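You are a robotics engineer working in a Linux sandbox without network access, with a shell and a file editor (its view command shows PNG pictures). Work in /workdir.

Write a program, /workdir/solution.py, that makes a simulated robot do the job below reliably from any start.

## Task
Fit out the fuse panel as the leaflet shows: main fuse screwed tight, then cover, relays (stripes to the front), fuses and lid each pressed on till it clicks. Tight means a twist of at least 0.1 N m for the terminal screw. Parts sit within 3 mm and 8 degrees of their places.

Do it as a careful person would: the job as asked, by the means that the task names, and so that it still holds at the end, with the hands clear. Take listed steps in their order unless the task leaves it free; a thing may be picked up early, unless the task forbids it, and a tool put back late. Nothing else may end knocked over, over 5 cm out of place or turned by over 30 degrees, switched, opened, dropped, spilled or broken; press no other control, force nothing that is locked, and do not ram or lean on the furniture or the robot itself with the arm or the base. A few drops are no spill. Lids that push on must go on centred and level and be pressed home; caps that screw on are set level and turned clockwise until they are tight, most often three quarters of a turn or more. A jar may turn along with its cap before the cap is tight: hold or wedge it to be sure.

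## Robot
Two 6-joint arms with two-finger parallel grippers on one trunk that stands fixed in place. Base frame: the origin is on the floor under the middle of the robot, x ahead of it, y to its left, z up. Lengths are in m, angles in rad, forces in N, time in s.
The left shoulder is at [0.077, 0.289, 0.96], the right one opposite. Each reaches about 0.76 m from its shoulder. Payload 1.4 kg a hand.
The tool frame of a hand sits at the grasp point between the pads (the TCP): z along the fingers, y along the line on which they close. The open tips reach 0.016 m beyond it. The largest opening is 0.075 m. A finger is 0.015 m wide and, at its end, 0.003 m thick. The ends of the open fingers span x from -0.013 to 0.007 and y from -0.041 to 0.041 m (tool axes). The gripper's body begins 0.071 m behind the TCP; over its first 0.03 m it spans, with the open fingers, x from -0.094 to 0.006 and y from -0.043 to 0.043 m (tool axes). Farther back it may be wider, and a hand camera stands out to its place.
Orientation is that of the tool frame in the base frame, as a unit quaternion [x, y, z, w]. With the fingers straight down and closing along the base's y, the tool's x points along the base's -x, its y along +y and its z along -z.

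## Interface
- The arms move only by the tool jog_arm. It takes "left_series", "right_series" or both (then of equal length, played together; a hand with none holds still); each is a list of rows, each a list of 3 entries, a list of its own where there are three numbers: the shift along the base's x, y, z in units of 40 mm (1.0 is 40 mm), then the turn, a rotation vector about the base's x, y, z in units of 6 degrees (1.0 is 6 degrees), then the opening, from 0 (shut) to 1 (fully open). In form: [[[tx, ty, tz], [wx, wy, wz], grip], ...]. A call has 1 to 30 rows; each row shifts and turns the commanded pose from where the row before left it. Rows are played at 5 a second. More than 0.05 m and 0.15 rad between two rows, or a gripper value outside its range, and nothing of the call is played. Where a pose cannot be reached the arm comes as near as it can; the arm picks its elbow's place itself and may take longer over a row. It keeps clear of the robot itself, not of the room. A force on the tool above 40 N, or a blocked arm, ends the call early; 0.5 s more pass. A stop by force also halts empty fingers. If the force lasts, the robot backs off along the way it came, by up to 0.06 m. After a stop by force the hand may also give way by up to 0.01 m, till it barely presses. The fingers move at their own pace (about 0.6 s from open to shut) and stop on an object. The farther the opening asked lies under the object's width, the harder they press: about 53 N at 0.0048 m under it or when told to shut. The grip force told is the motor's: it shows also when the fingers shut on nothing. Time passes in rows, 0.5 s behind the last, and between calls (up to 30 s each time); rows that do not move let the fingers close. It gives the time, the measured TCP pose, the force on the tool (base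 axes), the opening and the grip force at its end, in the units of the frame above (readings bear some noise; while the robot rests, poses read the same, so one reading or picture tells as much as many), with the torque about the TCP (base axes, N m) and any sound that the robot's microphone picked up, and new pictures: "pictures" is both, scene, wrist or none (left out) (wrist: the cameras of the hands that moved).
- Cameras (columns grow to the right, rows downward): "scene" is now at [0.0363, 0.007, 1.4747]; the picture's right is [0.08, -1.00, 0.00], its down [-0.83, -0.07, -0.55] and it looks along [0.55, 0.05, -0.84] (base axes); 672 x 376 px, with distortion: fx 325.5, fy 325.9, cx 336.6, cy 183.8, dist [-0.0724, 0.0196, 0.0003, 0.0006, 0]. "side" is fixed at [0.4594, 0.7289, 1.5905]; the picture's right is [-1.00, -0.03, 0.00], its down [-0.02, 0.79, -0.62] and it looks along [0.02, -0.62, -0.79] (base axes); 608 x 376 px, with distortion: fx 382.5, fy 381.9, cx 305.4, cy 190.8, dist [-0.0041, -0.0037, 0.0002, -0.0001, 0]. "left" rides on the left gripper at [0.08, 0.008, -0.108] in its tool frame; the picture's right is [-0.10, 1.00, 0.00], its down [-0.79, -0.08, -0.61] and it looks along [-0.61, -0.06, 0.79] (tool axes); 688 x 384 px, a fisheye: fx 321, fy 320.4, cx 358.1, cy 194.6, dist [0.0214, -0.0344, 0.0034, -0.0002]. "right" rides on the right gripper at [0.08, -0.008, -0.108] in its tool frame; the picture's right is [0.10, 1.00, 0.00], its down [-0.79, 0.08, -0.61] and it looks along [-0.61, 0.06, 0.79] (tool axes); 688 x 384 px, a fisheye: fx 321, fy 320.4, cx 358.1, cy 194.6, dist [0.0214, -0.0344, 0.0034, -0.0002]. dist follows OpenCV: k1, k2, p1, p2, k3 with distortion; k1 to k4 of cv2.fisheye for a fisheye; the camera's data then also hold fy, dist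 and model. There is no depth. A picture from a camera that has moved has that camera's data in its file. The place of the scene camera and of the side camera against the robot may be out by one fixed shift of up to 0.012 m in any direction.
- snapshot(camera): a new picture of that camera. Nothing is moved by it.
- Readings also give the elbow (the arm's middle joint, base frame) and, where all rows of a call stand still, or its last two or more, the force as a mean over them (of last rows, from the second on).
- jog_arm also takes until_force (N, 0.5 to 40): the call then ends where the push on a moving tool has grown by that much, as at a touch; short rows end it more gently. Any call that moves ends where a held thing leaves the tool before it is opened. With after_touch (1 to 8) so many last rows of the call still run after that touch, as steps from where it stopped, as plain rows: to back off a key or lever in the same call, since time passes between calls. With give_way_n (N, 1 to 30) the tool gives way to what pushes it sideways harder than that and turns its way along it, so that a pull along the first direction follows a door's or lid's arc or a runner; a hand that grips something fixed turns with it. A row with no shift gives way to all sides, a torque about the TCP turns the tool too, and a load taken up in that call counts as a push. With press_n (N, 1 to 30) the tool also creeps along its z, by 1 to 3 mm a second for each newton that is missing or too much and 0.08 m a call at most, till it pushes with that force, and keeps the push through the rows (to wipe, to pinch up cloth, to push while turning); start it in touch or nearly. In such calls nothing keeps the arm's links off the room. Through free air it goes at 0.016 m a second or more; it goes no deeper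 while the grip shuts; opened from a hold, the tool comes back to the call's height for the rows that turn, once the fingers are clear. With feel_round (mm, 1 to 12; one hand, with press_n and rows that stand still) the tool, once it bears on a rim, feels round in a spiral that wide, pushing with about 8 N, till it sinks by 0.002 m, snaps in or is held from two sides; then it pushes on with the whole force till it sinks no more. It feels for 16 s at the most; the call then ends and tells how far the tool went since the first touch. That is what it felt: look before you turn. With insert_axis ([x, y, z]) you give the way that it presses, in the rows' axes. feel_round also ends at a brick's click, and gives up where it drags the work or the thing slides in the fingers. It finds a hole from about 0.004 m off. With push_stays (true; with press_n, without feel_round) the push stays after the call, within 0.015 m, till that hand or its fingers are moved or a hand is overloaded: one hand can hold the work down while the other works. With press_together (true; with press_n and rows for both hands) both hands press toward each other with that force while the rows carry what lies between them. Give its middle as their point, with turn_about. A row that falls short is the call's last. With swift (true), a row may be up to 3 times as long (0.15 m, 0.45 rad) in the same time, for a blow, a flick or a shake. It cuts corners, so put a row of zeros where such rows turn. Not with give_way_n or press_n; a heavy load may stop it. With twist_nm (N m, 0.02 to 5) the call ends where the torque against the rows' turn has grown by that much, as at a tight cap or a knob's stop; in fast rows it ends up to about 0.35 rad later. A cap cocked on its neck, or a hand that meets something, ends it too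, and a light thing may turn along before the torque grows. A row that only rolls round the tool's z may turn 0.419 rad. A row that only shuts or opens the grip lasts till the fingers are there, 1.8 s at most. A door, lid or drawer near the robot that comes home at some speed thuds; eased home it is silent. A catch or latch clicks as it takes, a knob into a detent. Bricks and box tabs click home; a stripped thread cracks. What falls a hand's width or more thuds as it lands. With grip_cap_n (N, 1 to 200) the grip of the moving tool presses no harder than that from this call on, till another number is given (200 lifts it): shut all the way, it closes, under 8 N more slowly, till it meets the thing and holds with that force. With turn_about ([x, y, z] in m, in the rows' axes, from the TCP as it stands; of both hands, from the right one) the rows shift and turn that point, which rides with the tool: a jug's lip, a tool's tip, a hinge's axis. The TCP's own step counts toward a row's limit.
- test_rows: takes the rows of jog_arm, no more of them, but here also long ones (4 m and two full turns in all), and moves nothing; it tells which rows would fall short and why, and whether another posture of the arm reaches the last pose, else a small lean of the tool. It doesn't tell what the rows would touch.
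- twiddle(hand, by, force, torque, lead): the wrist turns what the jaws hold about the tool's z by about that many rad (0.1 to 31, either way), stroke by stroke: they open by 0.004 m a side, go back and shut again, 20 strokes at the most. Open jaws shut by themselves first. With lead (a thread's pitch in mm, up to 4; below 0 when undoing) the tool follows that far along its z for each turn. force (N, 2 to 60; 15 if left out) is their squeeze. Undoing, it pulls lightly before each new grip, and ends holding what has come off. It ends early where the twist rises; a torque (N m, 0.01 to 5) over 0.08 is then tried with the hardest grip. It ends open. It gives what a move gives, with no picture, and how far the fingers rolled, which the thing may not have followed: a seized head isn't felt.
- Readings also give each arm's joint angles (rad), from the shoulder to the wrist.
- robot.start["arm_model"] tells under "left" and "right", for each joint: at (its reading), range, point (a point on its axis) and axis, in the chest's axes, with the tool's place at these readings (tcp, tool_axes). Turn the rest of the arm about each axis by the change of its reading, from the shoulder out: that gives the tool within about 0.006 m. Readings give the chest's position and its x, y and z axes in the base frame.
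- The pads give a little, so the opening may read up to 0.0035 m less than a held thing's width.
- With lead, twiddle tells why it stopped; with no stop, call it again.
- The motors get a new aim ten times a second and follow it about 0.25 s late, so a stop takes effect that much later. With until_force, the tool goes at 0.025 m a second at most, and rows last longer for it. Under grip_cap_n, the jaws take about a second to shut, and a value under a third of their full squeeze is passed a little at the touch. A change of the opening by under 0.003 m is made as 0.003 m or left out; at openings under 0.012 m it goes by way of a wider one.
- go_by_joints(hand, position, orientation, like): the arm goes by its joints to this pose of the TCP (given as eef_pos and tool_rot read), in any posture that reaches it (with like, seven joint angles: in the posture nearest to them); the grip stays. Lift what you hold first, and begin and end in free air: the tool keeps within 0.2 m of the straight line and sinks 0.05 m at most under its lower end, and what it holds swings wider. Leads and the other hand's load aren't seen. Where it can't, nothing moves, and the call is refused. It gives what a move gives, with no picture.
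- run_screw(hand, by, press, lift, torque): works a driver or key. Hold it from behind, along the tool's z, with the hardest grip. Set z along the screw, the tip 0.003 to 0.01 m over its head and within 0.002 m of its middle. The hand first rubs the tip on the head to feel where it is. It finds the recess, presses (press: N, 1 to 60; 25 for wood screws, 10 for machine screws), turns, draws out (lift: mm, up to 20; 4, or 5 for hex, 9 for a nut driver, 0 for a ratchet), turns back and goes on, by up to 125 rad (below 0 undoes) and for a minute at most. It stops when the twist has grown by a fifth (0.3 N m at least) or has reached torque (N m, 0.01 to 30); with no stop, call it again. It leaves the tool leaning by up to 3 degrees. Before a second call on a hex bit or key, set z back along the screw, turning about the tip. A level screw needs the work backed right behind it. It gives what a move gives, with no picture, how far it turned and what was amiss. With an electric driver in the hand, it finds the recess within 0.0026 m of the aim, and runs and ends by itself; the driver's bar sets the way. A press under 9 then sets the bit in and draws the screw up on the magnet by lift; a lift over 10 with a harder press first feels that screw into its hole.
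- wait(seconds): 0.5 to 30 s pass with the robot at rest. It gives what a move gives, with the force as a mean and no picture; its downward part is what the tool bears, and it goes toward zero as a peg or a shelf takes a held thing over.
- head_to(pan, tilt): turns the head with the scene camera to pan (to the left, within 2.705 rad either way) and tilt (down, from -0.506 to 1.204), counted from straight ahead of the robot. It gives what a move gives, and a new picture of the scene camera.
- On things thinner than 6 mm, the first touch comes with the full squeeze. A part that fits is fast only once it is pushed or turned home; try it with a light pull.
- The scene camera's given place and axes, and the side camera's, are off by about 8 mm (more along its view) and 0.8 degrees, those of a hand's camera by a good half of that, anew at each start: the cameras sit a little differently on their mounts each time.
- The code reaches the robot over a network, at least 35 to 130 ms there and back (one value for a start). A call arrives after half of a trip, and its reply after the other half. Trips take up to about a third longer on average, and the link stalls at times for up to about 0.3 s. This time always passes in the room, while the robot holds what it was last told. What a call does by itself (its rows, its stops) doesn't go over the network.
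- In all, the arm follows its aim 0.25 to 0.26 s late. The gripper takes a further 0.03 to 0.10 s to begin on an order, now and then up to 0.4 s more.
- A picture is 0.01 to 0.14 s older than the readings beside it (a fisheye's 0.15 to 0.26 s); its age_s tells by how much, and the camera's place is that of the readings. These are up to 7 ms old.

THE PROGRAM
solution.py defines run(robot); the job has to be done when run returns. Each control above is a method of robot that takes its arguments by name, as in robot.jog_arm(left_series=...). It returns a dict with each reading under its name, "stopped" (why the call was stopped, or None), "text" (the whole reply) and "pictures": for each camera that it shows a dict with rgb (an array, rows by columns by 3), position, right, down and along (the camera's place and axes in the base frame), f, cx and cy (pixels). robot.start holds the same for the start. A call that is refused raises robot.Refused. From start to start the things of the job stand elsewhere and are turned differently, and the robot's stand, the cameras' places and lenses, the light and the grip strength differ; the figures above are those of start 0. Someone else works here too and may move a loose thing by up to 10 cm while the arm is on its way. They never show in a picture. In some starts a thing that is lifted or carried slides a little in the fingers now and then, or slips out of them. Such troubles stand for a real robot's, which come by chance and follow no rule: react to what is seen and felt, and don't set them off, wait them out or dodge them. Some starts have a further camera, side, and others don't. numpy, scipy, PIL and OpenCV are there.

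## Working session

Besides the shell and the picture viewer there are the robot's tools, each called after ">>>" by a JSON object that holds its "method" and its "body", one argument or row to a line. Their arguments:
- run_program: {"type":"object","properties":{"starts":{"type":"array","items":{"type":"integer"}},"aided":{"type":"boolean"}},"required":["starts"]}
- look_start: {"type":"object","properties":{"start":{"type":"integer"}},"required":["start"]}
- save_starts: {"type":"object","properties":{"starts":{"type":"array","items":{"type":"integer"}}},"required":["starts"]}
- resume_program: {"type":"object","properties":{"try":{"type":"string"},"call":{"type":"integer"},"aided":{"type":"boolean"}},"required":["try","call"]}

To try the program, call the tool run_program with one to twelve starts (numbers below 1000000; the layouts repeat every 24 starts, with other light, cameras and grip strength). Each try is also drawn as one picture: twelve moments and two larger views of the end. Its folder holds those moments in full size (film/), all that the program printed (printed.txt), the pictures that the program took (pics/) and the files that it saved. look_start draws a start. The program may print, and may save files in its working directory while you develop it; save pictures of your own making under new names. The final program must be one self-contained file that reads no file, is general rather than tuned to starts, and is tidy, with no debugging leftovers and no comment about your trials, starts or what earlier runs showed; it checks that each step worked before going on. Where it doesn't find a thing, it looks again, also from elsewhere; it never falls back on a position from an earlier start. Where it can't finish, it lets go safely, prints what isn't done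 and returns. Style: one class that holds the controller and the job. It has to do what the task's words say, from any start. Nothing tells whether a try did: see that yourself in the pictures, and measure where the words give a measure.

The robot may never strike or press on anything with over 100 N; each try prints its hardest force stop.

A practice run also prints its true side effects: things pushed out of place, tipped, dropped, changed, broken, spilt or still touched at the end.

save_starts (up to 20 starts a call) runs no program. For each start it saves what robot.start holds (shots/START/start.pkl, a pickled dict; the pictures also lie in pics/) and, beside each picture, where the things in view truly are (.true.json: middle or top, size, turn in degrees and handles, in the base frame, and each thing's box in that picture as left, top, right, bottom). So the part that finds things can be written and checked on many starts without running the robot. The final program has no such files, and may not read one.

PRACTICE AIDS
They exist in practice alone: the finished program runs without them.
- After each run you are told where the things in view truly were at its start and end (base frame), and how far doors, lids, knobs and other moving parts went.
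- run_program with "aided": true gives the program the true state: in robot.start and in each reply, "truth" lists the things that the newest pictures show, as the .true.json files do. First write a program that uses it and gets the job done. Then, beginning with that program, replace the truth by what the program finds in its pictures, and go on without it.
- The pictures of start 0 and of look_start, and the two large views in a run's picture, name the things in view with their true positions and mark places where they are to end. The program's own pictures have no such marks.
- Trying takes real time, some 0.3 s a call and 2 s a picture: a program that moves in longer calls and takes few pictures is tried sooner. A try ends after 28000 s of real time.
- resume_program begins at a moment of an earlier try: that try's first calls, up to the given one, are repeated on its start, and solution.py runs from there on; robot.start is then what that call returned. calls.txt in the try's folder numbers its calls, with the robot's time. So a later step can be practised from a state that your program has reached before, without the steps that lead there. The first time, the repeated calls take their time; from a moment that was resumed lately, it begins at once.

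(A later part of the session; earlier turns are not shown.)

```bash
cd /workdir; cat dev/job.py | sed -n 1,420p
```

```text
from ctl import *

CORNER = np.array([6, 0, 17.3]) * MM


def sizes(sides, squeeze, play=0.7, stray=1.2, **millimetres):
    return SimpleNamespace(sides=sides, squeeze=squeeze, play=play * MM, stray=stray * MM, **{key: value * MM for key, value in millimetres.items()})


# For each kind of part: from how many sides it can be taken, how hard it is held while carried, its width there,
# its top and foot, how deep the fingers take it, the heights over its seat at which it first hovers and at which it
# sticks if amiss, its play in the seat, and how far it may stray along the fingers unseen.
GENTLY, FIRMLY = 15, 200
KINDS = {
    "main": sizes(2, GENTLY, width=18.6, top=10.5, foot=-3.8, depth=9, hover=25, entry=2.7),
    "screw": sizes(24, FIRMLY, width=11.0, top=4.5, foot=-11.5, depth=7.4, hover=25, entry=6, play=1.1, stray=3.2),
    "driver": sizes(4, FIRMLY, width=33.8, top=95, foot=0, depth=35, hover=50, entry=33.5),
    "cover": sizes(2, GENTLY, width=28.8, top=29.3, foot=0, depth=15, hover=38, entry=17),
    "relay": sizes(4, GENTLY, width=27.5, top=26, foot=-11, depth=14, hover=32, entry=11),
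    "fuse": sizes(2, GENTLY, width=8.7, top=21.8, foot=-12.5, depth=13, hover=32, entry=12.5),
    "lid": sizes(2, FIRMLY, width=69.4, top=63.9, foot=0, depth=13, hover=48, entry=8.4),
}

# The places on the panel, as the leaflet shows them.
POSTS = [flat(x * MM, -113 * MM, 15.3 * MM) for x in (25.4, -25.4)]
RELAY_PLACES = [("blue", 24, -24), ("white", 24, -70), ("white", -24, -24), ("brown", -24, -70)]
FUSE_PLACES = [("green", 24, 112), ("yellow", 24, 81), ("red", 24, 50), ("orange", 24, 19),
               ("blue", -24, 112), ("orange", -24, 81), ("yellow", -24, 50), ("green", -24, 19)]
SLIDES = [(0, 5, 0), (0, -5, 0), (5, 0, 0), (-5, 0, 0), (0, 0, 10), (0, 0, -10), (0, 0, 20), (0, 0, -20)]
TILTS = (*range(0, 51, 5), 53, 55, *range(57, 64))
THREAD, HEAD, STROKE, TIGHT = 5.7 * MM, 4.5 * MM, 98 * DEG, 0.27


def kind_word(name):
    return name.split()[0]


def kind(name):
    return KINDS[kind_word(name)]


def bound_for(holder, plan, final=False):
    """A plan, told on what its seat lies and whether the part is to stay there."""
    return plan and SimpleNamespace(**vars(plan), holder=holder, final=final)


def both_ways(x, y, z):
    return [flat(x * MM, y * MM, z * MM, yaw) for yaw in (0, np.pi)]


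def colour_of(part):
    return part.spots[0][0]


def colours_in(view, pose, corners):
    return sample(view.rgb, project(view, carry(pose, lattice(corners, 5)))[None])[0]


def fallen_kind(name):
    return FALLEN.get(kind_word(name))


def tilts_in(tools, up):
    """How far tools lean toward their heading, and how far their closing lines slope, where up is the upward direction."""
    x, y, z = (up @ tools[:, :3, :3]).T
    return np.arctan2(-x, -z), np.abs(np.arcsin(np.clip(y, -1, 1)))


def pinch(floor, ahead, heading, tilt):
    """The tool pose at which the fingers' lowest corner is at the height floor and so far ahead of the z axis."""
    tool = leaning((0, 0, 0), 0, tilt)
    return flat(yaw=heading) @ frame(np.array([ahead, 0, floor]) - carry(tool, CORNER)) @ tool


def grasp_of(name, heading, tilt, depth):
    size = kind(name)
    if name == "driver":
        return leaning((0, 0, 73 * MM), heading, tilt)
    ahead = depth / 2 * np.tan(tilt) - 6 * MM / np.cos(tilt)
    if size is KINDS["screw"]:
        ahead = -3.5 * MM / np.tan(2 * max(tilt, 20 * DEG))
    return pinch(size.top - depth, ahead, heading, tilt)


def viewpoint(hand, point, height, heading, tilt, slant):
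    """The tool pose, so high over the table, from which the camera sees point at slant to the fingers."""
    tool = leaning((0, 0, TABLE + height), 0, tilt)
    eye = carry(tool, CAMERA_MOUNT[hand][:3, 3])
    return flat(*point[:2], 0, heading) @ flat(-eye[0] - (eye[2] - point[2]) * np.tan(tilt + slant)) @ tool


def tilt_of(tool):
    return np.arccos(np.clip(-tool[2, 2], -1, 1))


def heading_of(tool):
    return np.arctan2(-tool[0, 1], tool[1, 1])


def cramp(margin):
    return 3 * max(0.45 - margin, 0) + 6 * max(0.2 - margin, 0)


def eased(start, end, count):
    share = np.arange(1, count + 1) / count
    return start + (end - start) * (share / 2 + (1 - np.cos(np.pi * share)) / 4)


class Job(Base):
    # ------------------------------------------------------------ finding the parts
    def fit_part(self, view, name, doubt, reaches=NARROW, start=None, prior=None):
        prior = self.pose(name) if prior is None else prior
        blockers = [planes for other, thing in self.things.items() if other not in (name, "leaflet") and not thing.lost
                    for planes in solids_of(thing.model, self.pose(other), 0.3 * MM)]
        fit = fit_edges(view, self.things[name].model, prior, doubt, blockers, start, reaches)
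        self.note("fit", name, fit.match, fit.count, gap(np.eye(4), inverse(prior) @ fit.pose) / ([MM] * 3 + [DEG] * 3))
        self.shown(view, self.things[name].model, fit.pose, blockers)
        return fit

    def loose_on(self, root):
        return [name for name, thing in self.things.items() if thing.on == root and not thing.found]

    def use(self, hand):
        """Takes the other hand out of the way, and gets to know this one."""
        self.park("left" if hand == "right" else "right")
        if hand not in self.learnt:
            self.learn_arm(hand)

    def look_round(self, point, height=0.125, swing=20):
        """Pictures of a point from a few sides, by the nearer hand's camera."""
        hand = min(SIDE, key=lambda hand: np.linalg.norm(point - arm_base(hand)))
        self.use(hand)
        away, self.grip[hand] = point - arm_base(hand), 1.0
        for side, rise in ((0, 0), (1, 0.03), (-1, -0.005)):
            poses = (viewpoint(hand, point, height + rise, np.arctan2(away[1], away[0]) + side * swing * DEG, tilt * DEG, slant * DEG)
                     for slant in range(19, 45, 3) for tilt in (10, 15, 20, 25, 30))
            for pose in itertools.islice((pose for pose in poses if self.reachable(hand, pose) > 0.15), 1):
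                self.travel(hand, pose, look=True)
                yield self.wrist_view(hand)

    def overlook(self, root):
        """Finds a thing that stands on the table, and what it carries."""
        points = box_points(self.things[root].model)
        for view in self.look_round(carry(self.pose(root), (points.min(0) + points.max(0)) / 2)):
            if self.locate(view, root, self.loose_on(root), span=0.05):
                for name in self.loose_on(root):
                    self.fit_loose(view, name)
                if root.endswith("rack"):
                    self.read_rack(view, root)
                for name, thing in self.things.items():
                    if name[:-2] == "relay " and self.root(name) == root:
                        self.read_stripe(view, thing)
                self.things[root].found = True
                return
        self.things[root].lost = bool(fallen_kind(root)) and not root.endswith("rack")
        raise Trouble(f"the {root} is not where it was seen")

    def read_rack(self, view, rack):
        """Tells the parts in a rack apart by their colours."""
        parts = [thing for thing in self.things.values() if thing.on == rack]
        models = [thing.model for thing in parts]
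        tops = [colours_in(view, self.pose(thing.name), box(18, 5, (kind(thing.name).top / MM,) * 2)) for thing in parts]
        fits = np.array([[likeness(view, colour_of(part), top).mean() for part in models] for top in tops]).reshape(len(parts), len(parts))
        self.note("colours", np.diag(fits))
        for row, column in zip(*linear_sum_assignment(fits + 0.2 * np.eye(len(parts)), maximize=True)):
            parts[row].model = models[column]

    def read_stripe(self, view, relay):
        """Finds on which side a relay has its stripe."""
        light = [colours_in(view, self.pose(relay.name) @ flat(yaw=side * np.pi / 2), box((-10.5, -8.7), 12, (26, 26))).mean() for side in range(4)]
        self.note("stripe", relay.name, np.array(light))
        relay.at = relay.at @ flat(yaw=np.argmin(np.multiply(light, (0.7, 1, 1, 1))) * np.pi / 2)

    def fit_lying(self, view, name, starts, doubt):
        """The best fit of a part that lies loose, from the starts and from hops off the best one so far."""
        def fit_from(start):
            return self.fit_part(view, name, spread(*doubt, start[:3, :3]), prior=start)

        best = max(map(fit_from, starts), key=merit)
        for hop in HOPS:
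            if best.match < 0.65:
                best = max(best, fit_from(best.pose @ hop), key=merit)
        return best

    def fit_loose(self, view, name):
        """Finds how the driver stands in its hole, or how a part lies on another thing."""
        thing, pose = self.things[name], self.pose(name)
        if name == "driver":
            over = lever(carry(pose, (0, 0, 0.02)), pose[:3, 3])
            doubt = over @ spread(np.array([1.5, 1.5, 1]), np.array([1.5, 1.5, 30])) @ over.T
            fit = max((self.fit_part(view, name, doubt, prior=pose @ flat(yaw=yaw * DEG)) for yaw in range(-60, 91, 30)), key=lambda fit: fit.match)
        else:
            seen = search(view, thing.model, pose, 0.025, yaw_of(pose) + np.arange(-16, 17, 8) * DEG, MM)[0]
            doubt = ([3, 3, 2], [2, 5, 6]) if thing.askew else ([3, 3, 0.7], [0.5, 2, 6])
            fit = self.fit_lying(view, name, [pose, seen], np.array(doubt))
        if fit.match > 0.35:
            self.attach(name, thing.on, fit.pose)
            thing.askew |= thing.on == "tray" and np.hypot(*thing.at[:2, 3]) > 6 * MM

    def patch(self, view, name, grid):
        """How much each point of a grid on the table looks like a part. Known things of the same hue are left out."""
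        colour = colour_of(self.things[name].model)
        colours = ("red", "black") if name == "driver" else ({"white": "pale", "brown": "cocoa"}.get(colour, colour),)
        hues, solids = [COLOURS[colour][0] for colour in colours], list(view.blockers)
        for other, thing in self.things.items():
            spots = [point for colour, point, _ in thing.model.spots if COLOURS[colour][0] in hues or other == "leaflet"]
            if spots and other != name and not thing.lost:
                boxes = [part for part in self.bulk(other) if distances(carry(self.pose(other), spots), [part]).min() < MM]
                solids += [solid(pose, corners + [[-2 * MM], [2 * MM]]) for pose, corners in boxes]
        pixels = project(view, grid)
        shown = in_picture(view, pixels) & ~hidden(view.pose[:3, 3], grid.reshape(-1, 3), solids).reshape(grid.shape[:2])
        rgb = sample(cv2.GaussianBlur(view.rgb, (0, 0), 1.2 if view.fisheye else 0.4), pixels)
        return np.float32(shown * np.max([likeness(view, colour, rgb) for colour in colours], axis=0))

    def sightings(self, name):
        """The places where the scene camera shows more of a part's colour than it did at first."""
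        grid = table_grid((self.pose("panel")[0, 3] + 0.03, 0), (0.28, 0.66), 2 * MM)
        before, after = (self.patch(view, name, grid) for view in (self.scenes[0], self.scenes[-1]))
        new = cv2.GaussianBlur(np.maximum(after - cv2.dilate(before, np.ones((5, 5))), 0), (0, 0), 3)
        for _ in range(3):
            point = grid[np.unravel_index(new.argmax(), new.shape)]
            self.note("sighting", name, point * 1e3, new.max())
            if new.max() > 0.07:
                yield point
            new[np.linalg.norm(grid - point, axis=2) < 0.06] = 0

    def outline(self, view, name, point):
        """The outline, cast on the table, of the largest patch of a part's colour near point; None if it is too small."""
        grid = table_grid(point, (0.11, 0.11), MM)
        patch = cv2.morphologyEx(np.uint8(self.patch(view, name, grid) > 0.4), cv2.MORPH_OPEN, np.ones((3, 3)))
        _, labels, stats, _ = cv2.connectedComponentsWithStats(cv2.dilate(patch, np.ones((4, 4))))
        # A patch that runs off toward the robot is the floor beyond the table's edge.
        areas = stats[1:, cv2.CC_STAT_AREA] * (stats[1:, cv2.CC_STAT_LEFT] > 0)
        points = grid[(labels == 1 + areas.argmax()) & (patch > 0)] if areas.any() else ()
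        return cast(view, points, TABLE) if len(points) > 120 else None

    def likely_poses(self, view, name, outline):
        """A few level poses and a few leaning ones at which a part would rest on something and cast about that outline."""
        shape, eye, foot = fallen_kind(name), view.pose[:3, 3], np.r_[middle_of(outline), TABLE]
        middles = foot + np.arange(4, 85, 4)[:, None] * MM * (eye - foot) / (eye[2] - TABLE)
        boxes = sorted(self.obstacles([name]), key=lambda part: distances(middles + (0, 0, 0.01), [part]).sum())[:12]
        level = [turn((0, 0, yaw * DEG)) @ side[:3, :3] for yaw in range(0, 90, 6) for side in CUBE_TURNS]
        for rotations, over in ((level, 13 * MM), (Rotation.random(700, 0).as_matrix(), 4 * MM)):
            poses = {}
            for rotation in rotations:
                points = (shape.skin - shape.middle) @ rotation.T
                gaps = distances((middles[:, None] + points).reshape(-1, 3), boxes).reshape(len(middles), -1).min(1)
                for middle in middles[(gaps > -3 * MM) & (gaps < over)][::2]:
                    shadow = cast(view, middle + points, TABLE)
                    shift = foot[:2] - middle_of(shadow)
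                    score = overlap(shadow + np.float32(shift / MM), outline)
                    poses[round(score, 3)] = frame(middle + np.r_[shift, 0], rotation) @ frame(-shape.middle)
            self.note("likely", np.array(sorted(poses, reverse=True)[:8]))
            yield from ((poses[score], rotations is level) for score in sorted(poses, reverse=True)[:3] if score > 0.45)

    def settled(self, view, name, pose):
        """A fitted pose, laid level if it nearly is, and moved along the line of sight until it just touches something."""
        middle = frame(fallen_kind(name).middle)
        rest = rest_for(pose[2, :3])
        if rest[2, :3] @ pose[2, :3] > np.cos(7 * DEG):
            pose = flat(*(pose @ middle)[:3, 3], yaw_of(pose @ inverse(rest))) @ rest @ inverse(middle)
        ray = (pose @ middle)[:3, 3] - view.pose[:3, 3]
        over = distances(carry(pose, box_points(self.things[name].model)), self.obstacles([name])).min()
        return frame(-ray / ray[2] * over * (abs(over) < 6 * MM)) @ pose

    def rests(self, name, pose):
        """Whether a part at pose has its middle over what it touches."""
        shape = fallen_kind(name)
        points = carry(pose, np.vstack([lattice(shape.body, 6), box_points(self.things[name].model)]))
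        touching = np.float32(points[distances(points, self.obstacles([name])) < 2.5 * MM, :2] / MM)
        return len(touching) > 0 and cv2.pointPolygonTest(cv2.convexHull(touching), carry(pose, shape.middle)[:2] / MM, True) > -3

    def find_fallen(self, views, name, point):
        """Finds how a part lies near point, in whatever way: first by its outline, then by its edges in all the views."""
        thing, shape, blockers = self.things[name], fallen_kind(name), self.blockers([name])
        part = joined((np.eye(4), thing.model), (np.eye(4), shape.extra))

        def fit_all(pose, level, views):
            fits, doubt, loosen = [], spread(4, np.array([0.3, 0.3, 8]) if level else 8), spread(2, np.array([0.3, 0.3, 1]) if level else 1)
            for view in views:
                fits.append(fit_edges(view, part, pose, doubt, blockers, reaches=WIDE[1:]))
                pose, doubt = fits[-1].pose, np.linalg.inv(np.linalg.inv(doubt) + fits[-1].information) + loosen
            sunk = carry(pose, box_points(part))[:, 2].min() < TABLE - 7 * MM
            count = sum(fit.count for fit in fits) * (1 + 0.15 * level if self.rests(name, self.settled(view, name, pose)) else 0.7)
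            return SimpleNamespace(pose=pose, level=level, view=view, count=count, match=np.mean([fit.match for fit in fits]) * (not sunk))

        fits = []
        for k, view in enumerate(views):
            outline = self.outline(view, name, point)
            for pose, level in self.likely_poses(view, name, outline) if outline is not None else ():
                fits += [fit_all(pose @ twin, level, views[k:] + views[:k]) for twin in shape.twins[::max(len(shape.twins) // 8, 1)]]
        fits = [fit_all(fit.pose @ twin, fit.level, views) for level in (True, False)
                for fit in sorted((fit for fit in fits if fit.level == level), key=merit)[-2:] for twin in shape.twins]
        fit = max(fits, key=merit, default=None)
        self.note("fallen", name, [(float(round(f.match, 2)), int(f.count), f.level, f.pose[2, :3].round(2).tolist()) for f in sorted(fits, key=merit)[::-1][:6]])
        if fit is None or fit.match < 0.45:
            return False
        for view in views:
            self.shown(view, part, fit.pose, blockers)
        thing.on, thing.at, thing.askew = None, self.settled(fit.view, name, fit.pose), False
        standing = thing.at[2, 2] > 0.999 and abs(thing.at[2, 3] + kind(name).foot - TABLE) < 3 * MM
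        thing.fallen = not standing or kind(name) in (KINDS["fuse"], KINDS["driver"])
        thing.found = thing.fallen and np.linalg.norm(carry(thing.at, shape.middle)[:2] - point[:2]) < 0.04
        return True

    def find_upright(self, view, name):
        """Looks near a thing's last place for it, standing on the table or on another thing."""
        thing, table = self.things[name], TABLE - kind(name).foot
        boxes, points = self.obstacles([name]), box_points(thing.model)
        starts = [search(view, thing.model, levelled(thing.at, table + level), 0.12, np.arange(-90, 90, 6) * DEG, 2 * MM)[0]
                  for level in np.arange(0, 0.065, 0.006)]
        starts = [start for start in starts if abs(distances(carry(start, points), boxes).min()) < 5 * MM]
        fit = starts and self.fit_lying(view, name, starts, np.array([[4, 4, 2], [3, 3, 8]]))
        if not fit or fit.match < 0.5:
            return False
        thing.at, thing.found, thing.askew = levelled(fit.pose, table), False, fit.pose[2, 3] > table + 6 * MM
        if thing.askew:
            under = min(self.things.keys() - {name}, key=lambda other: distances(carry(fit.pose, points), self.bulk(other)).min())
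            self.attach(name, self.root(under), fit.pose)
        return True

    def find_at_home(self, view, name):
        """Looks whether a part has fallen back into its hole. Of a screw, only the next grasp tells."""
        thing = self.things[name]
        holder, seat = thing.home if thing.home and thing.home[0] else thing.origin
        if not (holder and in_picture(view, project(view, carry(self.pose(holder), seat[:3, 3]))) and self.locate(view, holder, span=0.05)):
            return False
        if thing.model.spots:
            fit = self.fit_part(view, name, spread(1.5, 2), prior=self.pose(holder) @ seat)
            colour = self.patch(view, name, carry(fit.pose, [point for _, point, _ in thing.model.spots])[None]).mean()
            self.note("at home", name, fit.match, colour)
            if fit.match < 0.55 or colour < 0.25:
                return False
        thing.on, thing.at, thing.fallen, thing.found = holder, seat, False, name[-1].isdigit()
        return True

    def find_again(self, name):
        """Looks for a thing that has left the fingers: where it did so, where its colour shows, and where it came from."""
        thing, shape = self.things[name], fallen_kind(name)
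        holder, seat = thing.origin
        for point in itertools.chain([carry(self.pose(name), shape.middle if shape else np.zeros(3))],
                                     self.sightings(name) if shape else (), [(self.pose(holder) @ seat)[:3, 3]] if holder else ()):
            views = []
            for view in self.look_round(np.r_[point[:2], TABLE + 0.02], 0.16 if name == "lid" else 0.125, 35):
                for other in ("stand", "tray", "fuse rack", "relay rack", "panel"):
                    if distances(np.array([[*point[:2], TABLE + 0.04]]), self.bulk(other))[0] < 0.039:
                        self.locate(view, other, self.loose_on(other), 0.04, learn=False)
                if self.find_upright(view, name) if name == "lid" else (thing.on or not shape) and self.find_at_home(view, name):
                    thing.lost = False
                    return
                views.append(view)
            if shape and views and (self.find_fallen(views, name, point) or self.find_at_home(views[-1], name)):
                thing.lost = False
                return
        thing.lost = True
        raise Trouble(f"the {name} is lost")

    def sight_fallen(self, view, name):
        thing = self.things[name]
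        if len(visible_marks(view, thing.model, thing.at, self.blockers([name]))) > 40:
            fit = self.fit_lying(view, name, [thing.at], np.array([3, 1]))
            if fit.match < 0.4 or fit.count < 15:
                raise Trouble(f"the {name} does not lie where it was seen")
            thing.at = self.settled(view, name, fit.pose)

    def sight(self, hand, name, learn=True, span=0.02):
        """Makes sure of where a thing is, from close by. A picture that surprises is taken again: the arm may have shaken."""
        if self.things[name].fallen:
            return self.sight_fallen(self.wrist_view(hand), name)
        root = self.root(name)
        loose = self.loose_on(root)
        for within in (4.5 * MM, np.inf, np.inf):
            if within > 1:
                self.play(hand, [], 2, look=True)
            view = self.wrist_view(hand)
            if len(visible_marks(view, self.assembly(root, loose), self.pose(root), self.blockers([root]))) < 55:
                self.note("out of sight", root)
                return view
            if self.locate(view, root, loose, span, learn, within):
                if name in loose and name != "driver":
                    self.fit_loose(view, name)
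                return view
        self.things[root].found = False
        raise Trouble(f"the {root} does not show where it should")

    def check_grip(self, hand):
        thing = self.held(hand)
        if thing and self.opening(hand) < kind(thing.name).width - 5 * MM:
            self.attach(thing.name, None)
            thing.lost = True
            self.set_opening(hand, min(kind(thing.name).width + 7 * MM, FULL_OPENING))
            raise Trouble(f"the {thing.name} has left the fingers")

    def check_hold(self, hand):
        """Finds from the hand's picture how the held thing now sits in the fingers."""
        self.check_grip(hand)
        thing, tool = self.held(hand), self.tool(hand)
        if not len(thing.model.marks):
            return
        view, pose, axes = self.wrist_view(hand), self.pose(thing.name), turn((0, 0, heading_of(tool)))
        pads = frame(carry(tool, (0, 0, 0.008)), axes)
        over = lever(pads[:3, 3], pose[:3, 3])

        def fit_within(shift, angle, reaches, ahead=0, up=0, pivot=0):
            start = pads @ frame((ahead * MM, 0, up * MM), turn((0, pivot * DEG, 0))) @ inverse(pads) @ pose
            return self.fit_part(view, thing.name, over @ spread(np.array(shift), np.array(angle), axes) @ over.T, reaches, start)

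        def fit_freely(shift, angle, enough, starts):
            fits = [fit_within(shift, angle, WIDE + (2, 2))]
            if fits[0].match < enough:
                fits += [fit_within(shift, angle, WIDE + (2, 2), *start) for start in starts]
            return max(fits, key=lambda fit: merit(fit) * (1.1 if fit is fits[0] else 1))

        if thing.name == "driver":
            fit = fit_freely((8, 1, 8), (1, 10, 1), 0.7, SLIDES + [(ahead, up, 0) for ahead in (-4, 4) for up in (12, -12, -19, -26)])
        else:
            # The camera looks along the pads: of a small thing it can tell only how far up or down it has slid.
            large = thing.name == "lid"
            fit = fit_within((0.3, 0.4, 0.8), (1.5, 2.5, 1.5) if large else (0.2, 0.2, 0.2), NARROW)
            slid = (fit_freely((2.5, 0.8, 3), (3, 6, 3), 0.55 * (fit.match < 0.55), SLIDES) if large else
```

```bash
cd /workdir; sed -n 420,760p dev/job.py
```

```text
            slid = (fit_freely((2.5, 0.8, 3), (3, 6, 3), 0.55 * (fit.match < 0.55), SLIDES) if large else
                    fit_freely((0.4, 0.5, 3), (0.2, 0.2, 0.2), 0.55 * (fit.match < 0.55), SLIDES[:2]))
            if merit(slid) > 1.55 * merit(fit) and np.linalg.norm(gap(fit.pose, slid.pose)[:3]) > 1.5 * MM:
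                self.note("SLID", gap(fit.pose, slid.pose)[:3] / MM, gap(fit.pose, slid.pose)[3:] / DEG)
                fit, thing.slid = slid, True
        if fit.match > (0.5 if thing.name == "driver" else 0.4):
            self.attach(thing.name, hand, fit.pose)

    # ------------------------------------------------------------ choosing a grasp
    def grasps(self, name, pose, tilts=TILTS, skews=(0,), backs=(0,)):
        """The grasps of a thing at pose that an arm can reach, the best first. Taken askew, the main fuse is held
        from corner to corner, while the cover turns as the fingers shut. A grasp may also lie nearer to the thing's end."""
        size, options = kind(name), []
        for hand, side, tilt, skew, back in itertools.product(SIDE, range(size.sides), np.array(tilts) * DEG, np.array(skews) * DEG, backs):
            spot = flat(yaw=side * 2 * np.pi / size.sides) @ flat(-back)
            depth = 9 * MM if skew else size.depth
            grasp, hold = (spot @ grasp_of(name, share * skew, tilt, depth) for share in (1, 0.25))
            across = (size.width + (depth * np.tan(tilt) + 12 * MM * np.cos(tilt)) * abs(np.sin(skew))) / np.cos(skew)
            least = size.width
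            if skew and name == "main fuse":
                grasp = hold = spot @ pinch(size.top - depth, MM, skew, tilt)
                across = least = size.width * np.cos(skew) + 27.8 * MM * abs(np.sin(skew))
            if joint_margin(hand, pose @ grasp) > -0.3 and across < 70 * MM:
                margin = min(self.reachable(hand, raised(pose @ grasp, lift)) for lift in (0, 0.04))
                if margin > 0.04:
                    options.append(SimpleNamespace(
                        hand=hand, grasp=grasp, hold=hold, tilt=tilt, skew=skew, margin=margin, widths=(least - 5 * MM, across + 2.5 * MM),
                        opening=min(across + 11 * MM, FULL_OPENING), cost=cramp(margin) + abs(tilt - 15 * DEG) + 2.5 * abs(skew) + 10 * back))
        return sorted(options, key=lambda option: option.cost)

    def usable(self, name, pose, choices):
        """Of choices (grasp, tilt, least and most width, cost) to take a fallen part, those that an arm reaches and has room for."""
        boxes, options = self.obstacles([name]), []
        for hand, (grasp, tilt, least, most, cost) in itertools.product(SIDE, choices):
            if most < 64 * MM and joint_margin(hand, pose @ grasp) > -0.3:
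                margin = min(self.reachable(hand, backed(pose @ grasp, lift)) for lift in (0, 0.05))
                option = SimpleNamespace(hand=hand, grasp=grasp, hold=grasp, tilt=tilt, skew=most > least, margin=margin,
                                         widths=(least - 5 * MM, most + 3.5 * MM), opening=most + 11 * MM,
                                         cost=1 + cost + cramp(margin) + abs(tilt - 15 * DEG) / 2)
                if margin > 0.04 and self.roomy(option, pose @ grasp, boxes):
                    options.append(option)
        return sorted(options, key=lambda option: option.cost)

    def square_grasps(self, name, pose, seat):
        """The grasps from all round, by its faces, with which an arm can take a fallen part at pose and tip it as it is at seat."""
        grasps, widths, pasts = fallen_kind(name).grasps
        (tilts, slopes), (tipped, askew) = (tilts_in(grasps, end[2, :3]) for end in (pose, seat))
        fit = (np.abs(np.array([tilts, tipped]) - 11 * DEG).max(0) < 52 * DEG) & (slopes < 30 * DEG) & (askew < 4 * DEG)
        return self.usable(name, pose, zip(*(column[fit] for column in (grasps, tilts, widths, widths, slopes - 60 * pasts))))

    def rough_grasps(self, name, pose):
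        """The grasps from above, from whatever side, that will do to lay a fallen part down elsewhere."""
        middle, choices = carry(pose, fallen_kind(name).middle), []
        points = carry(pose, box_points(self.things[name].model)) - middle
        depth = min(np.ptp(points[:, 2]) - 1.5 * MM, 18 * MM)
        for heading, tilt in itertools.product(np.arange(0, 360, 15) * DEG, np.array([0, 15, 30, 45]) * DEG):
            tool = frame(middle) @ pinch(points[:, 2].max() - depth, depth / 2 * np.tan(tilt) - 6 * MM / np.cos(tilt), heading, tilt)
            across = 2 * np.abs(points @ tool[:3, 1]).max()
            choices.append((inverse(pose) @ tool, tilt, kind(name).width, across, 20 * across))
        return self.usable(name, pose, choices)

    def roomy(self, option, tool, boxes):
        return self.clearance(option.hand, [tool], option.opening, boxes) > 0.3 * MM

    def plan(self, name, pose, seats, grasps=None):
        """The best grasp with which a hand can take the thing from pose to one of the seats, or None."""
        best, boxes = None, self.obstacles([name])
        for option in self.grasps(name, pose) if grasps is None else grasps:
            if best and option.cost > best.cost:
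                break
            if self.roomy(option, pose @ option.grasp, boxes):
                eye, top = carry(pose @ option.grasp, CAMERA_MOUNT[option.hand][:3, 3]), carry(pose, (0, 0, kind(name).top))
                blind = distances(np.linspace(eye, top, 16)[:12] + (0, 0, 0.02), boxes).min() < 8 * MM
                for seat in seats:
                    if joint_margin(option.hand, seat @ option.hold) > -0.3:
                        margin = min(self.reachable(option.hand, raised(seat @ option.hold, lift)) for lift in (0, 0.04))
                        cost = option.cost + cramp(margin) + 0.6 * blind
                        if margin > 0.04 and (best is None or cost < best.cost) and self.roomy(option, seat @ option.hold, boxes):
                            best = SimpleNamespace(**{**vars(option), "cost": cost}, seat=seat)
        return best

    def stopovers(self, name):
        """On what the thing could be set down to be taken anew, and a list of poses for each place there."""
        holder = self.things[name].origin[0]
        if name == "main fuse":
            return "panel", [[self.pose("panel") @ flat(0, y * MM, -kind(name).foot, yaw * DEG) for yaw in range(0, 360, 15)]
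                             for y in (-47, 0, 35)]
        if holder in (None, "relay rack"):
            return None, self.free_spots(name)
        holes = [thing.origin[1] for thing in self.things.values() if kind_word(thing.name) == kind_word(name) and thing.origin[0] == holder]
        taken = [thing.at[:3, 3] for thing in self.things.values() if thing.on == holder]
        return holder, [[self.pose(holder) @ hole @ flat(yaw=yaw * DEG) for yaw in range(0, 360, 180 if holder == "fuse rack" else 15)]
                        for hole in holes if all(np.linalg.norm(hole[:3, 3] - point) > 0.01 for point in taken)]

    def free_spots(self, name, rest=np.eye(4)):
        """Places on the table, the handiest first, where a thing could lie as rest turns it: a list of poses for each."""
        panel, points = self.pose("panel"), carry(rest, box_points(self.things[name].model))
        rest = frame(-np.r_[(points.min(0) + points.max(0))[:2] / 2, points[:, 2].min()]) @ rest
        spots = table_grid(panel[:3, 3], (0.16, 0.5), 0.02).reshape(-1, 3)
        columns = [(pose, corners + [[0, 0, -1], [0, 0, 1]]) for pose, corners in self.obstacles([name, "leaflet"])]
        room = distances(spots + (0, 0, 0.2), columns) - np.hypot(*np.ptp(points, axis=0)[:2]) / 2
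        base = min((arm_base(hand) for hand in SIDE), key=lambda base: np.linalg.norm(base - self.pose(name)[:3, 3]))
        away = (spots - base)[:, :2]
        cost = np.linalg.norm(spots - self.pose(name)[:3, 3], axis=1) + 2 * np.abs(np.hypot(*away.T) - 0.5) - 3 * np.minimum(room, 0.04)
        return [[flat(*spots[k], np.arctan2(*away[k, ::-1]) + yaw * DEG) @ rest for yaw in range(0, 360, 30)]
                for k in np.argsort(cost) if room[k] > 0.012][:60:3]

    def plan_via(self, name, grasps, holder, places, onward):
        """A plan that sets the thing down at one of the places, such that onward finds a plan from there; or None."""
        plans = []
        for poses in places if grasps else ():
            for stopover in poses:
                first = self.plan(name, self.pose(name), [stopover], grasps)
                second = first and onward(stopover)
                if second:
                    plans.append((first.cost + second.cost, first))
            if len(plans) > 8:
                break
        return bound_for(holder, min(plans, key=lambda plan: plan[0])[1]) if plans else None

    def plan_stopover(self, name, seats):
        """A plan that sets the thing down, nearer or turned, so that it can go on from there to a seat."""
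        pose, boxes = self.pose(name), self.obstacles([name])
        rough = {"cover": (range(-50, 51, 10), (0, 11 * MM, 22 * MM)), "main fuse": ((0, 45, -45, 56, -56, 67, -67), (0,))}
        grasps = self.grasps(name, pose, TILTS[4:], *rough[name]) if name in rough else self.grasps(name, pose)
        grasps = list(itertools.islice((option for option in grasps if self.roomy(option, pose @ option.grasp, boxes)), 8))
        return self.plan_via(name, grasps, *self.stopovers(name), lambda stopover: self.plan(name, stopover, seats))

    def plan_righting(self, name, seats):
        """The next move toward standing a fallen part up: to a place where it stands, or else onto its side, or else to a handier place."""
        (holder, uprights), here = self.stopovers(name), self.pose(name)
        sides = [self.free_spots(name, rest)[:10] for rest in fallen_kind(name).sides]

        def toward(places, pose):
            return places and self.plan(name, pose, sum(places, []), self.square_grasps(name, pose, places[0][0]))

        def upright(pose):
            return bound_for(holder, toward(uprights, pose)) or seats and bound_for("panel", toward([seats], pose), final=True)

        def aside(pose):
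            return bound_for(None, next(filter(None, (toward(places, pose) for places in sides)), None))

        tippings = (self.plan_via(name, self.square_grasps(name, here, places[0][0])[:24], None, places, upright) for places in sides if places)
        return (upright(here) or next(filter(None, tippings), None)
                or self.plan_via(name, self.rough_grasps(name, here)[:12], None, self.free_spots(name, rest_for(here[2, :3]))[:10], aside))

    # ------------------------------------------------------------ taking, setting down and pressing
    def pick(self, name, plan):
        hand, size, thing = plan.hand, kind(name), self.things[name]
        depth = 0.03 if thing.fallen else size.depth
        self.note("pick", name, hand, "tilt", plan.tilt / DEG, "heading", heading_of(self.pose(name) @ plan.grasp) / DEG, "margin", plan.margin)
        self.use(hand)
        self.grip[hand] = plan.opening / FULL_OPENING
        expected = self.pose(name)
        tool = expected @ plan.grasp
        self.travel(hand, tool @ flat(z=-0.075) if thing.on == "stand" else backed(tool, depth + 0.022), look=True)
        self.sight(hand, name, span=0.02 if self.root(name) == "panel" else 0.11)
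        change = gap(expected, self.pose(name))
        if np.linalg.norm(change[:3]) > 0.012 or abs(change[5]) > 8 * DEG or self.reachable(hand, self.pose(name) @ plan.grasp) < 0.02:
            self.note("MOVED", name, change[:3] / MM, change[5] / DEG)
            return
        self.move(hand, backed(self.pose(name) @ plan.grasp, min(depth + 3 * MM, 0.018)), look=True)
        self.sight(hand, name)
        self.trim(hand, 0.6)
        self.play(hand, [self.as_read(hand, backed(self.pose(name) @ plan.grasp, height))
                         for height in np.linspace(min(depth, 0.015), -0.5 * MM, 4)], look=size is KINDS["screw"])
        if size is KINDS["screw"]:
            self.centre_on(hand, name, plan.grasp)
        if np.linalg.norm(gap(self.pose(name) @ plan.grasp, self.tool(hand))[:3]) > 4 * MM:
            raise Trouble(f"the fingers did not get round the {name}")
        self.grip[hand] = 0.0
        if plan.skew:
            self.play(hand, [], 6, grip_cap_n=5)
            self.force(hand, "gently")
        self.play(hand, [], 1, grip_cap_n=FIRMLY)
        self.force(hand, "shut")
        if not plan.widths[0] < self.opening(hand) < plan.widths[1]:
            self.set_opening(hand, plan.opening)
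            thing.lost, thing.home = bool(fallen_kind(name)), (thing.on, thing.at)
            raise Trouble(f"the fingers did not shut on the {name}")
        # The pads centre and square the thing; along them it stays as it was met.
        off = gap(np.eye(4), inverse(self.pose(name) @ plan.grasp) @ self.tool(hand))
        self.note("hold", name, off[:3] / MM, off[3:] / DEG)
        at = inverse(plan.hold @ nudged(np.eye(4), off * (1, 0, 1, 0, 1, 0)))
        # The driver's handle is a little oblong: the opening tells which way round it is held.
        spin = flat(yaw=np.pi / 2 * (name == "driver" and not thing.fallen and (self.opening(hand) > 32 * MM) != (abs(at[1, 0]) > 0.7)))
        thing.home, thing.on, thing.at = (thing.on, thing.at @ spin), hand, at @ spin
        thing.tilt, thing.slid = plan.tilt, thing.fallen
        self.move(hand, raised(self.tool(hand), size.entry + 6 * MM), 8 * MM, trim=1, grip_cap_n=size.squeeze)
        self.force(hand, "lifted")
        self.check_grip(hand)

    def take(self, name, plan):
        self.things[name].goal = SimpleNamespace(final=plan.final, on=plan.holder, at=inverse(self.pose(plan.holder)) @ plan.seat)
        self.pick(name, plan)

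    def centre_on(self, hand, name, grasp):
        """Brings the open fingers, as the camera shows them, evenly round a thing that one of them alone would tip.
        Each correction comes down from above: so the joints' friction always acts alike, and the tips drag nothing."""
        for count in range(4):
            self.locate(self.wrist_view(hand), self.root(name), self.loose_on(self.root(name)), learn=False, within=4 * MM)
            off = gap(self.tool(hand), self.pose(name) @ grasp)[:3]
            self.note("centre", off @ turn((0, 0, heading_of(self.tool(hand)))) / MM)
            if count == 3 or (np.abs(off @ turn((0, 0, heading_of(self.tool(hand))))) < np.array([1.3, 0.8, 1.0]) * MM).all():
                return
            aim = frame(0.85 * off) @ self.aim[hand]
            self.play(hand, [raised(aim, height * MM) for height in (9, 9, 6, 3, 0)], look=True)

    def holding(self, hand, pose, force=0.0):
        """The aim that puts the held thing at pose and pushes it down with force."""
        at = self.held(hand).at
        return pushing(hand, self.as_read(hand, pose @ inverse(at)), at[:3, 3], (0, 0, -force))

    def height(self, hand, seat):
        """How far the held thing is over its seat."""
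        off = gap(np.eye(4), inverse(seat) @ self.pose(self.held(hand).name))
        self.note("off seat", off[:3] / MM, off[3:] / DEG, "F", np.array(self.now[f"{hand}_contact_force"]), self.now["t"])
        return off[2]

    def line_up(self, hand, root, seat, heights):
        """Brings the held thing over a seat on root, nearer and nearer, looking at both each time."""
        name = self.held(hand).name
        for k, height in enumerate(heights):
            goal = raised(self.pose(root) @ seat, height) @ inverse(self.things[name].at)
            if k == 0 and np.linalg.norm(gap(self.tool(hand), goal)[:2]) > 0.01:
                self.travel(hand, goal, look=True)
            else:
                self.move(hand, goal, 0.01, look=True, grip_cap_n=FIRMLY)
            self.sight(hand, root)
            self.check_hold(hand)
            self.height(hand, self.pose(root) @ seat)
        return self.pose(root) @ seat

    def seen_off(self, hand, root, place):
        """The held thing's shift from place as the camera shows it: under load the readings are no guide."""
        local = self.local[hand]
        self.sight(hand, root, learn=False)
        self.height(hand, self.pose(root) @ place)
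        off, self.local[hand] = (inverse(self.pose(root) @ place) @ self.pose(self.held(hand).name))[:3, 3], local
        return off

    def enter(self, hand, root, seat):
        """Lowers the held thing into its seat on root. Where it meets the rim, it is lifted and tried at the next likely spot."""
        name = self.held(hand).name
        size = kind(name)
        spots = np.mgrid[-6:6.1:0.25, -6:6.1:0.25].reshape(2, -1).T * MM
        axes = turn((0, 0, heading_of(inverse(self.things[name].at))))[:2, :2]
        left = np.ones(len(spots))
        for attempt in range(3 if size is KINDS["screw"] else 2):
            place = self.line_up(hand, root, seat, (size.hover, size.entry + 3.5 * MM)[attempt > 0:])
            odds = (1 + ((spots @ axes / (size.stray + 2 * MM * self.things[name].slid, 0.9 * MM)) ** 2).sum(1)) ** -2
            self.trim(hand, 0.6)
            lead = np.zeros(2)
            for peck in range(6):
                spot = spots[(odds * left).argmax()]
                rim = raised(place @ flat(*(spot + lead)), size.entry)
                rows = [(6, 0), (6, 0), (3.5, 0)] * (peck > 0) + [(1.5, 0), (-0.5, 0), (-2.5, 0), (-2.5, 3), (-2.5, 6)]
                self.play(hand, [self.holding(hand, raised(rim, height * MM), force) for height, force in rows], look=True)
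                off = self.seen_off(hand, root, seat)
                self.note("peck", spot / MM, lead / MM, off / MM, self.held_truth(hand))
                if off[2] < size.entry - (2.4 if self.things[name].fallen else 1.4) * MM:
                    return self.pose(root) @ seat
                for tried, weight in ((off[:2], 0.92), (spot, 0.45)):
                    left *= 1 - weight * np.exp(-(np.linalg.norm(spots - tried, axis=1) / size.play) ** 4)
                lead += np.clip(0.7 * (spot - off[:2]), -MM, MM)
            self.play(hand, [self.holding(hand, raised(rim, 8 * MM))])
        raise Trouble(f"the {name} does not go into its place")

    def release(self, hand, on, pose, look=False):
        thing = self.held(hand)
        size, rise = kind(thing.name), 0.05 if thing.fallen else kind(thing.name).depth + 8 * MM
        self.attach(thing.name, on, pose)
        thing.fallen = thing.fallen and on is None
        # Opened wide round a screw, the fingers would wedge between the post's rim and the main fuse.
        self.set_opening(hand, min(self.opening(hand) + (4.3 if size is KINDS["screw"] else 10) * MM, FULL_OPENING))
        clear = raised(self.tool(hand), rise)
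        for _ in range(2):
            self.move(hand, clear, 0.01, trim=1, look=look)
            if self.miss(hand, clear)[2] < 8 * MM:
                break

    def set_down(self, hand, on, at):
        """Puts the held thing on the table, or into a holder."""
        thing = self.held(hand)
        if on in (None, "panel"):
            self.travel(hand, raised(self.pose(on) @ at, 0.02) @ inverse(thing.at), look=True)
            if on:
                self.sight(hand, on)
            self.check_hold(hand)
            self.move(hand, raised(self.pose(on) @ at, -5 * MM) @ inverse(thing.at), 4 * MM, until_force=7)
            self.height(hand, self.pose(on) @ at)
            self.trim(hand, 1)
            thing.found = thing.askew = False
        else:
            if thing.name == "driver":
                forward = at @ flat(yaw=heading_of(inverse(thing.at)))
                self.line_up(hand, on, forward @ flat(-0.05) @ inverse(forward) @ at, (0.048,))
            place = self.enter(hand, on, at)
            heights = np.linspace(kind(thing.name).entry - 5 * MM, -MM, 5)
            self.play(hand, [self.holding(hand, raised(place, height)) for height in heights], until_force=12)
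            entry = kind(thing.name).entry
            if self.height(hand, place) > (entry / 2 if thing.name == "driver" or thing.fallen else max(entry / 2, entry - 3 * MM)):
                raise Trouble(f"the {thing.name} sticks in the {on}")
            thing.found = thing.name[-1].isdigit()
        self.release(hand, on, self.pose(on) @ at)

    def stand_up(self, name, seats=()):
        """Finds a part that has left the fingers and sets it upright, or else takes it so that it can go on one of the seats."""
        thing = self.things[name]
        for _ in range(9):
            if thing.on in SIDE and not thing.goal.final:
                self.set_down(thing.on, thing.goal.on, thing.goal.at)
            if thing.lost or thing.fallen and thing.on is None and not thing.found:
                self.find_again(name)
            if not thing.fallen or thing.on in SIDE:
                return
            if thing.found:
                plan = self.plan_righting(name, list(seats))
                thing.found = False
                if not plan:
                    break
                self.take(name, plan)
        raise Trouble(f"no grasp stands the {name} up")

    def fetch(self, name, seats):
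        """Takes the thing so that it can go on one of the panel's seats, and tells with which hand and on which."""
        thing, places = self.things[name], [self.pose("panel") @ seat for seat in seats]
        for _ in range(8):
            if thing.lost or thing.fallen:
                self.stand_up(name, places if kind_word(name) == "fuse" else ())
            if thing.on in SIDE and thing.goal.final:
                seat = thing.goal.at
                if kind_word(name) != "screw":
                    # Should the rest go amiss, the next attempt puts the part back and takes it anew.
                    thing.goal = SimpleNamespace(final=False, on=thing.home[0], at=thing.home[1])
                return thing.on, seat
            if thing.on in SIDE:
                self.set_down(thing.on, thing.goal.on, thing.goal.at)
            if not self.things[self.root(name)].found:
                self.overlook(self.root(name))
            # A thing that lies askew is first set down where it comes to rest level.
```

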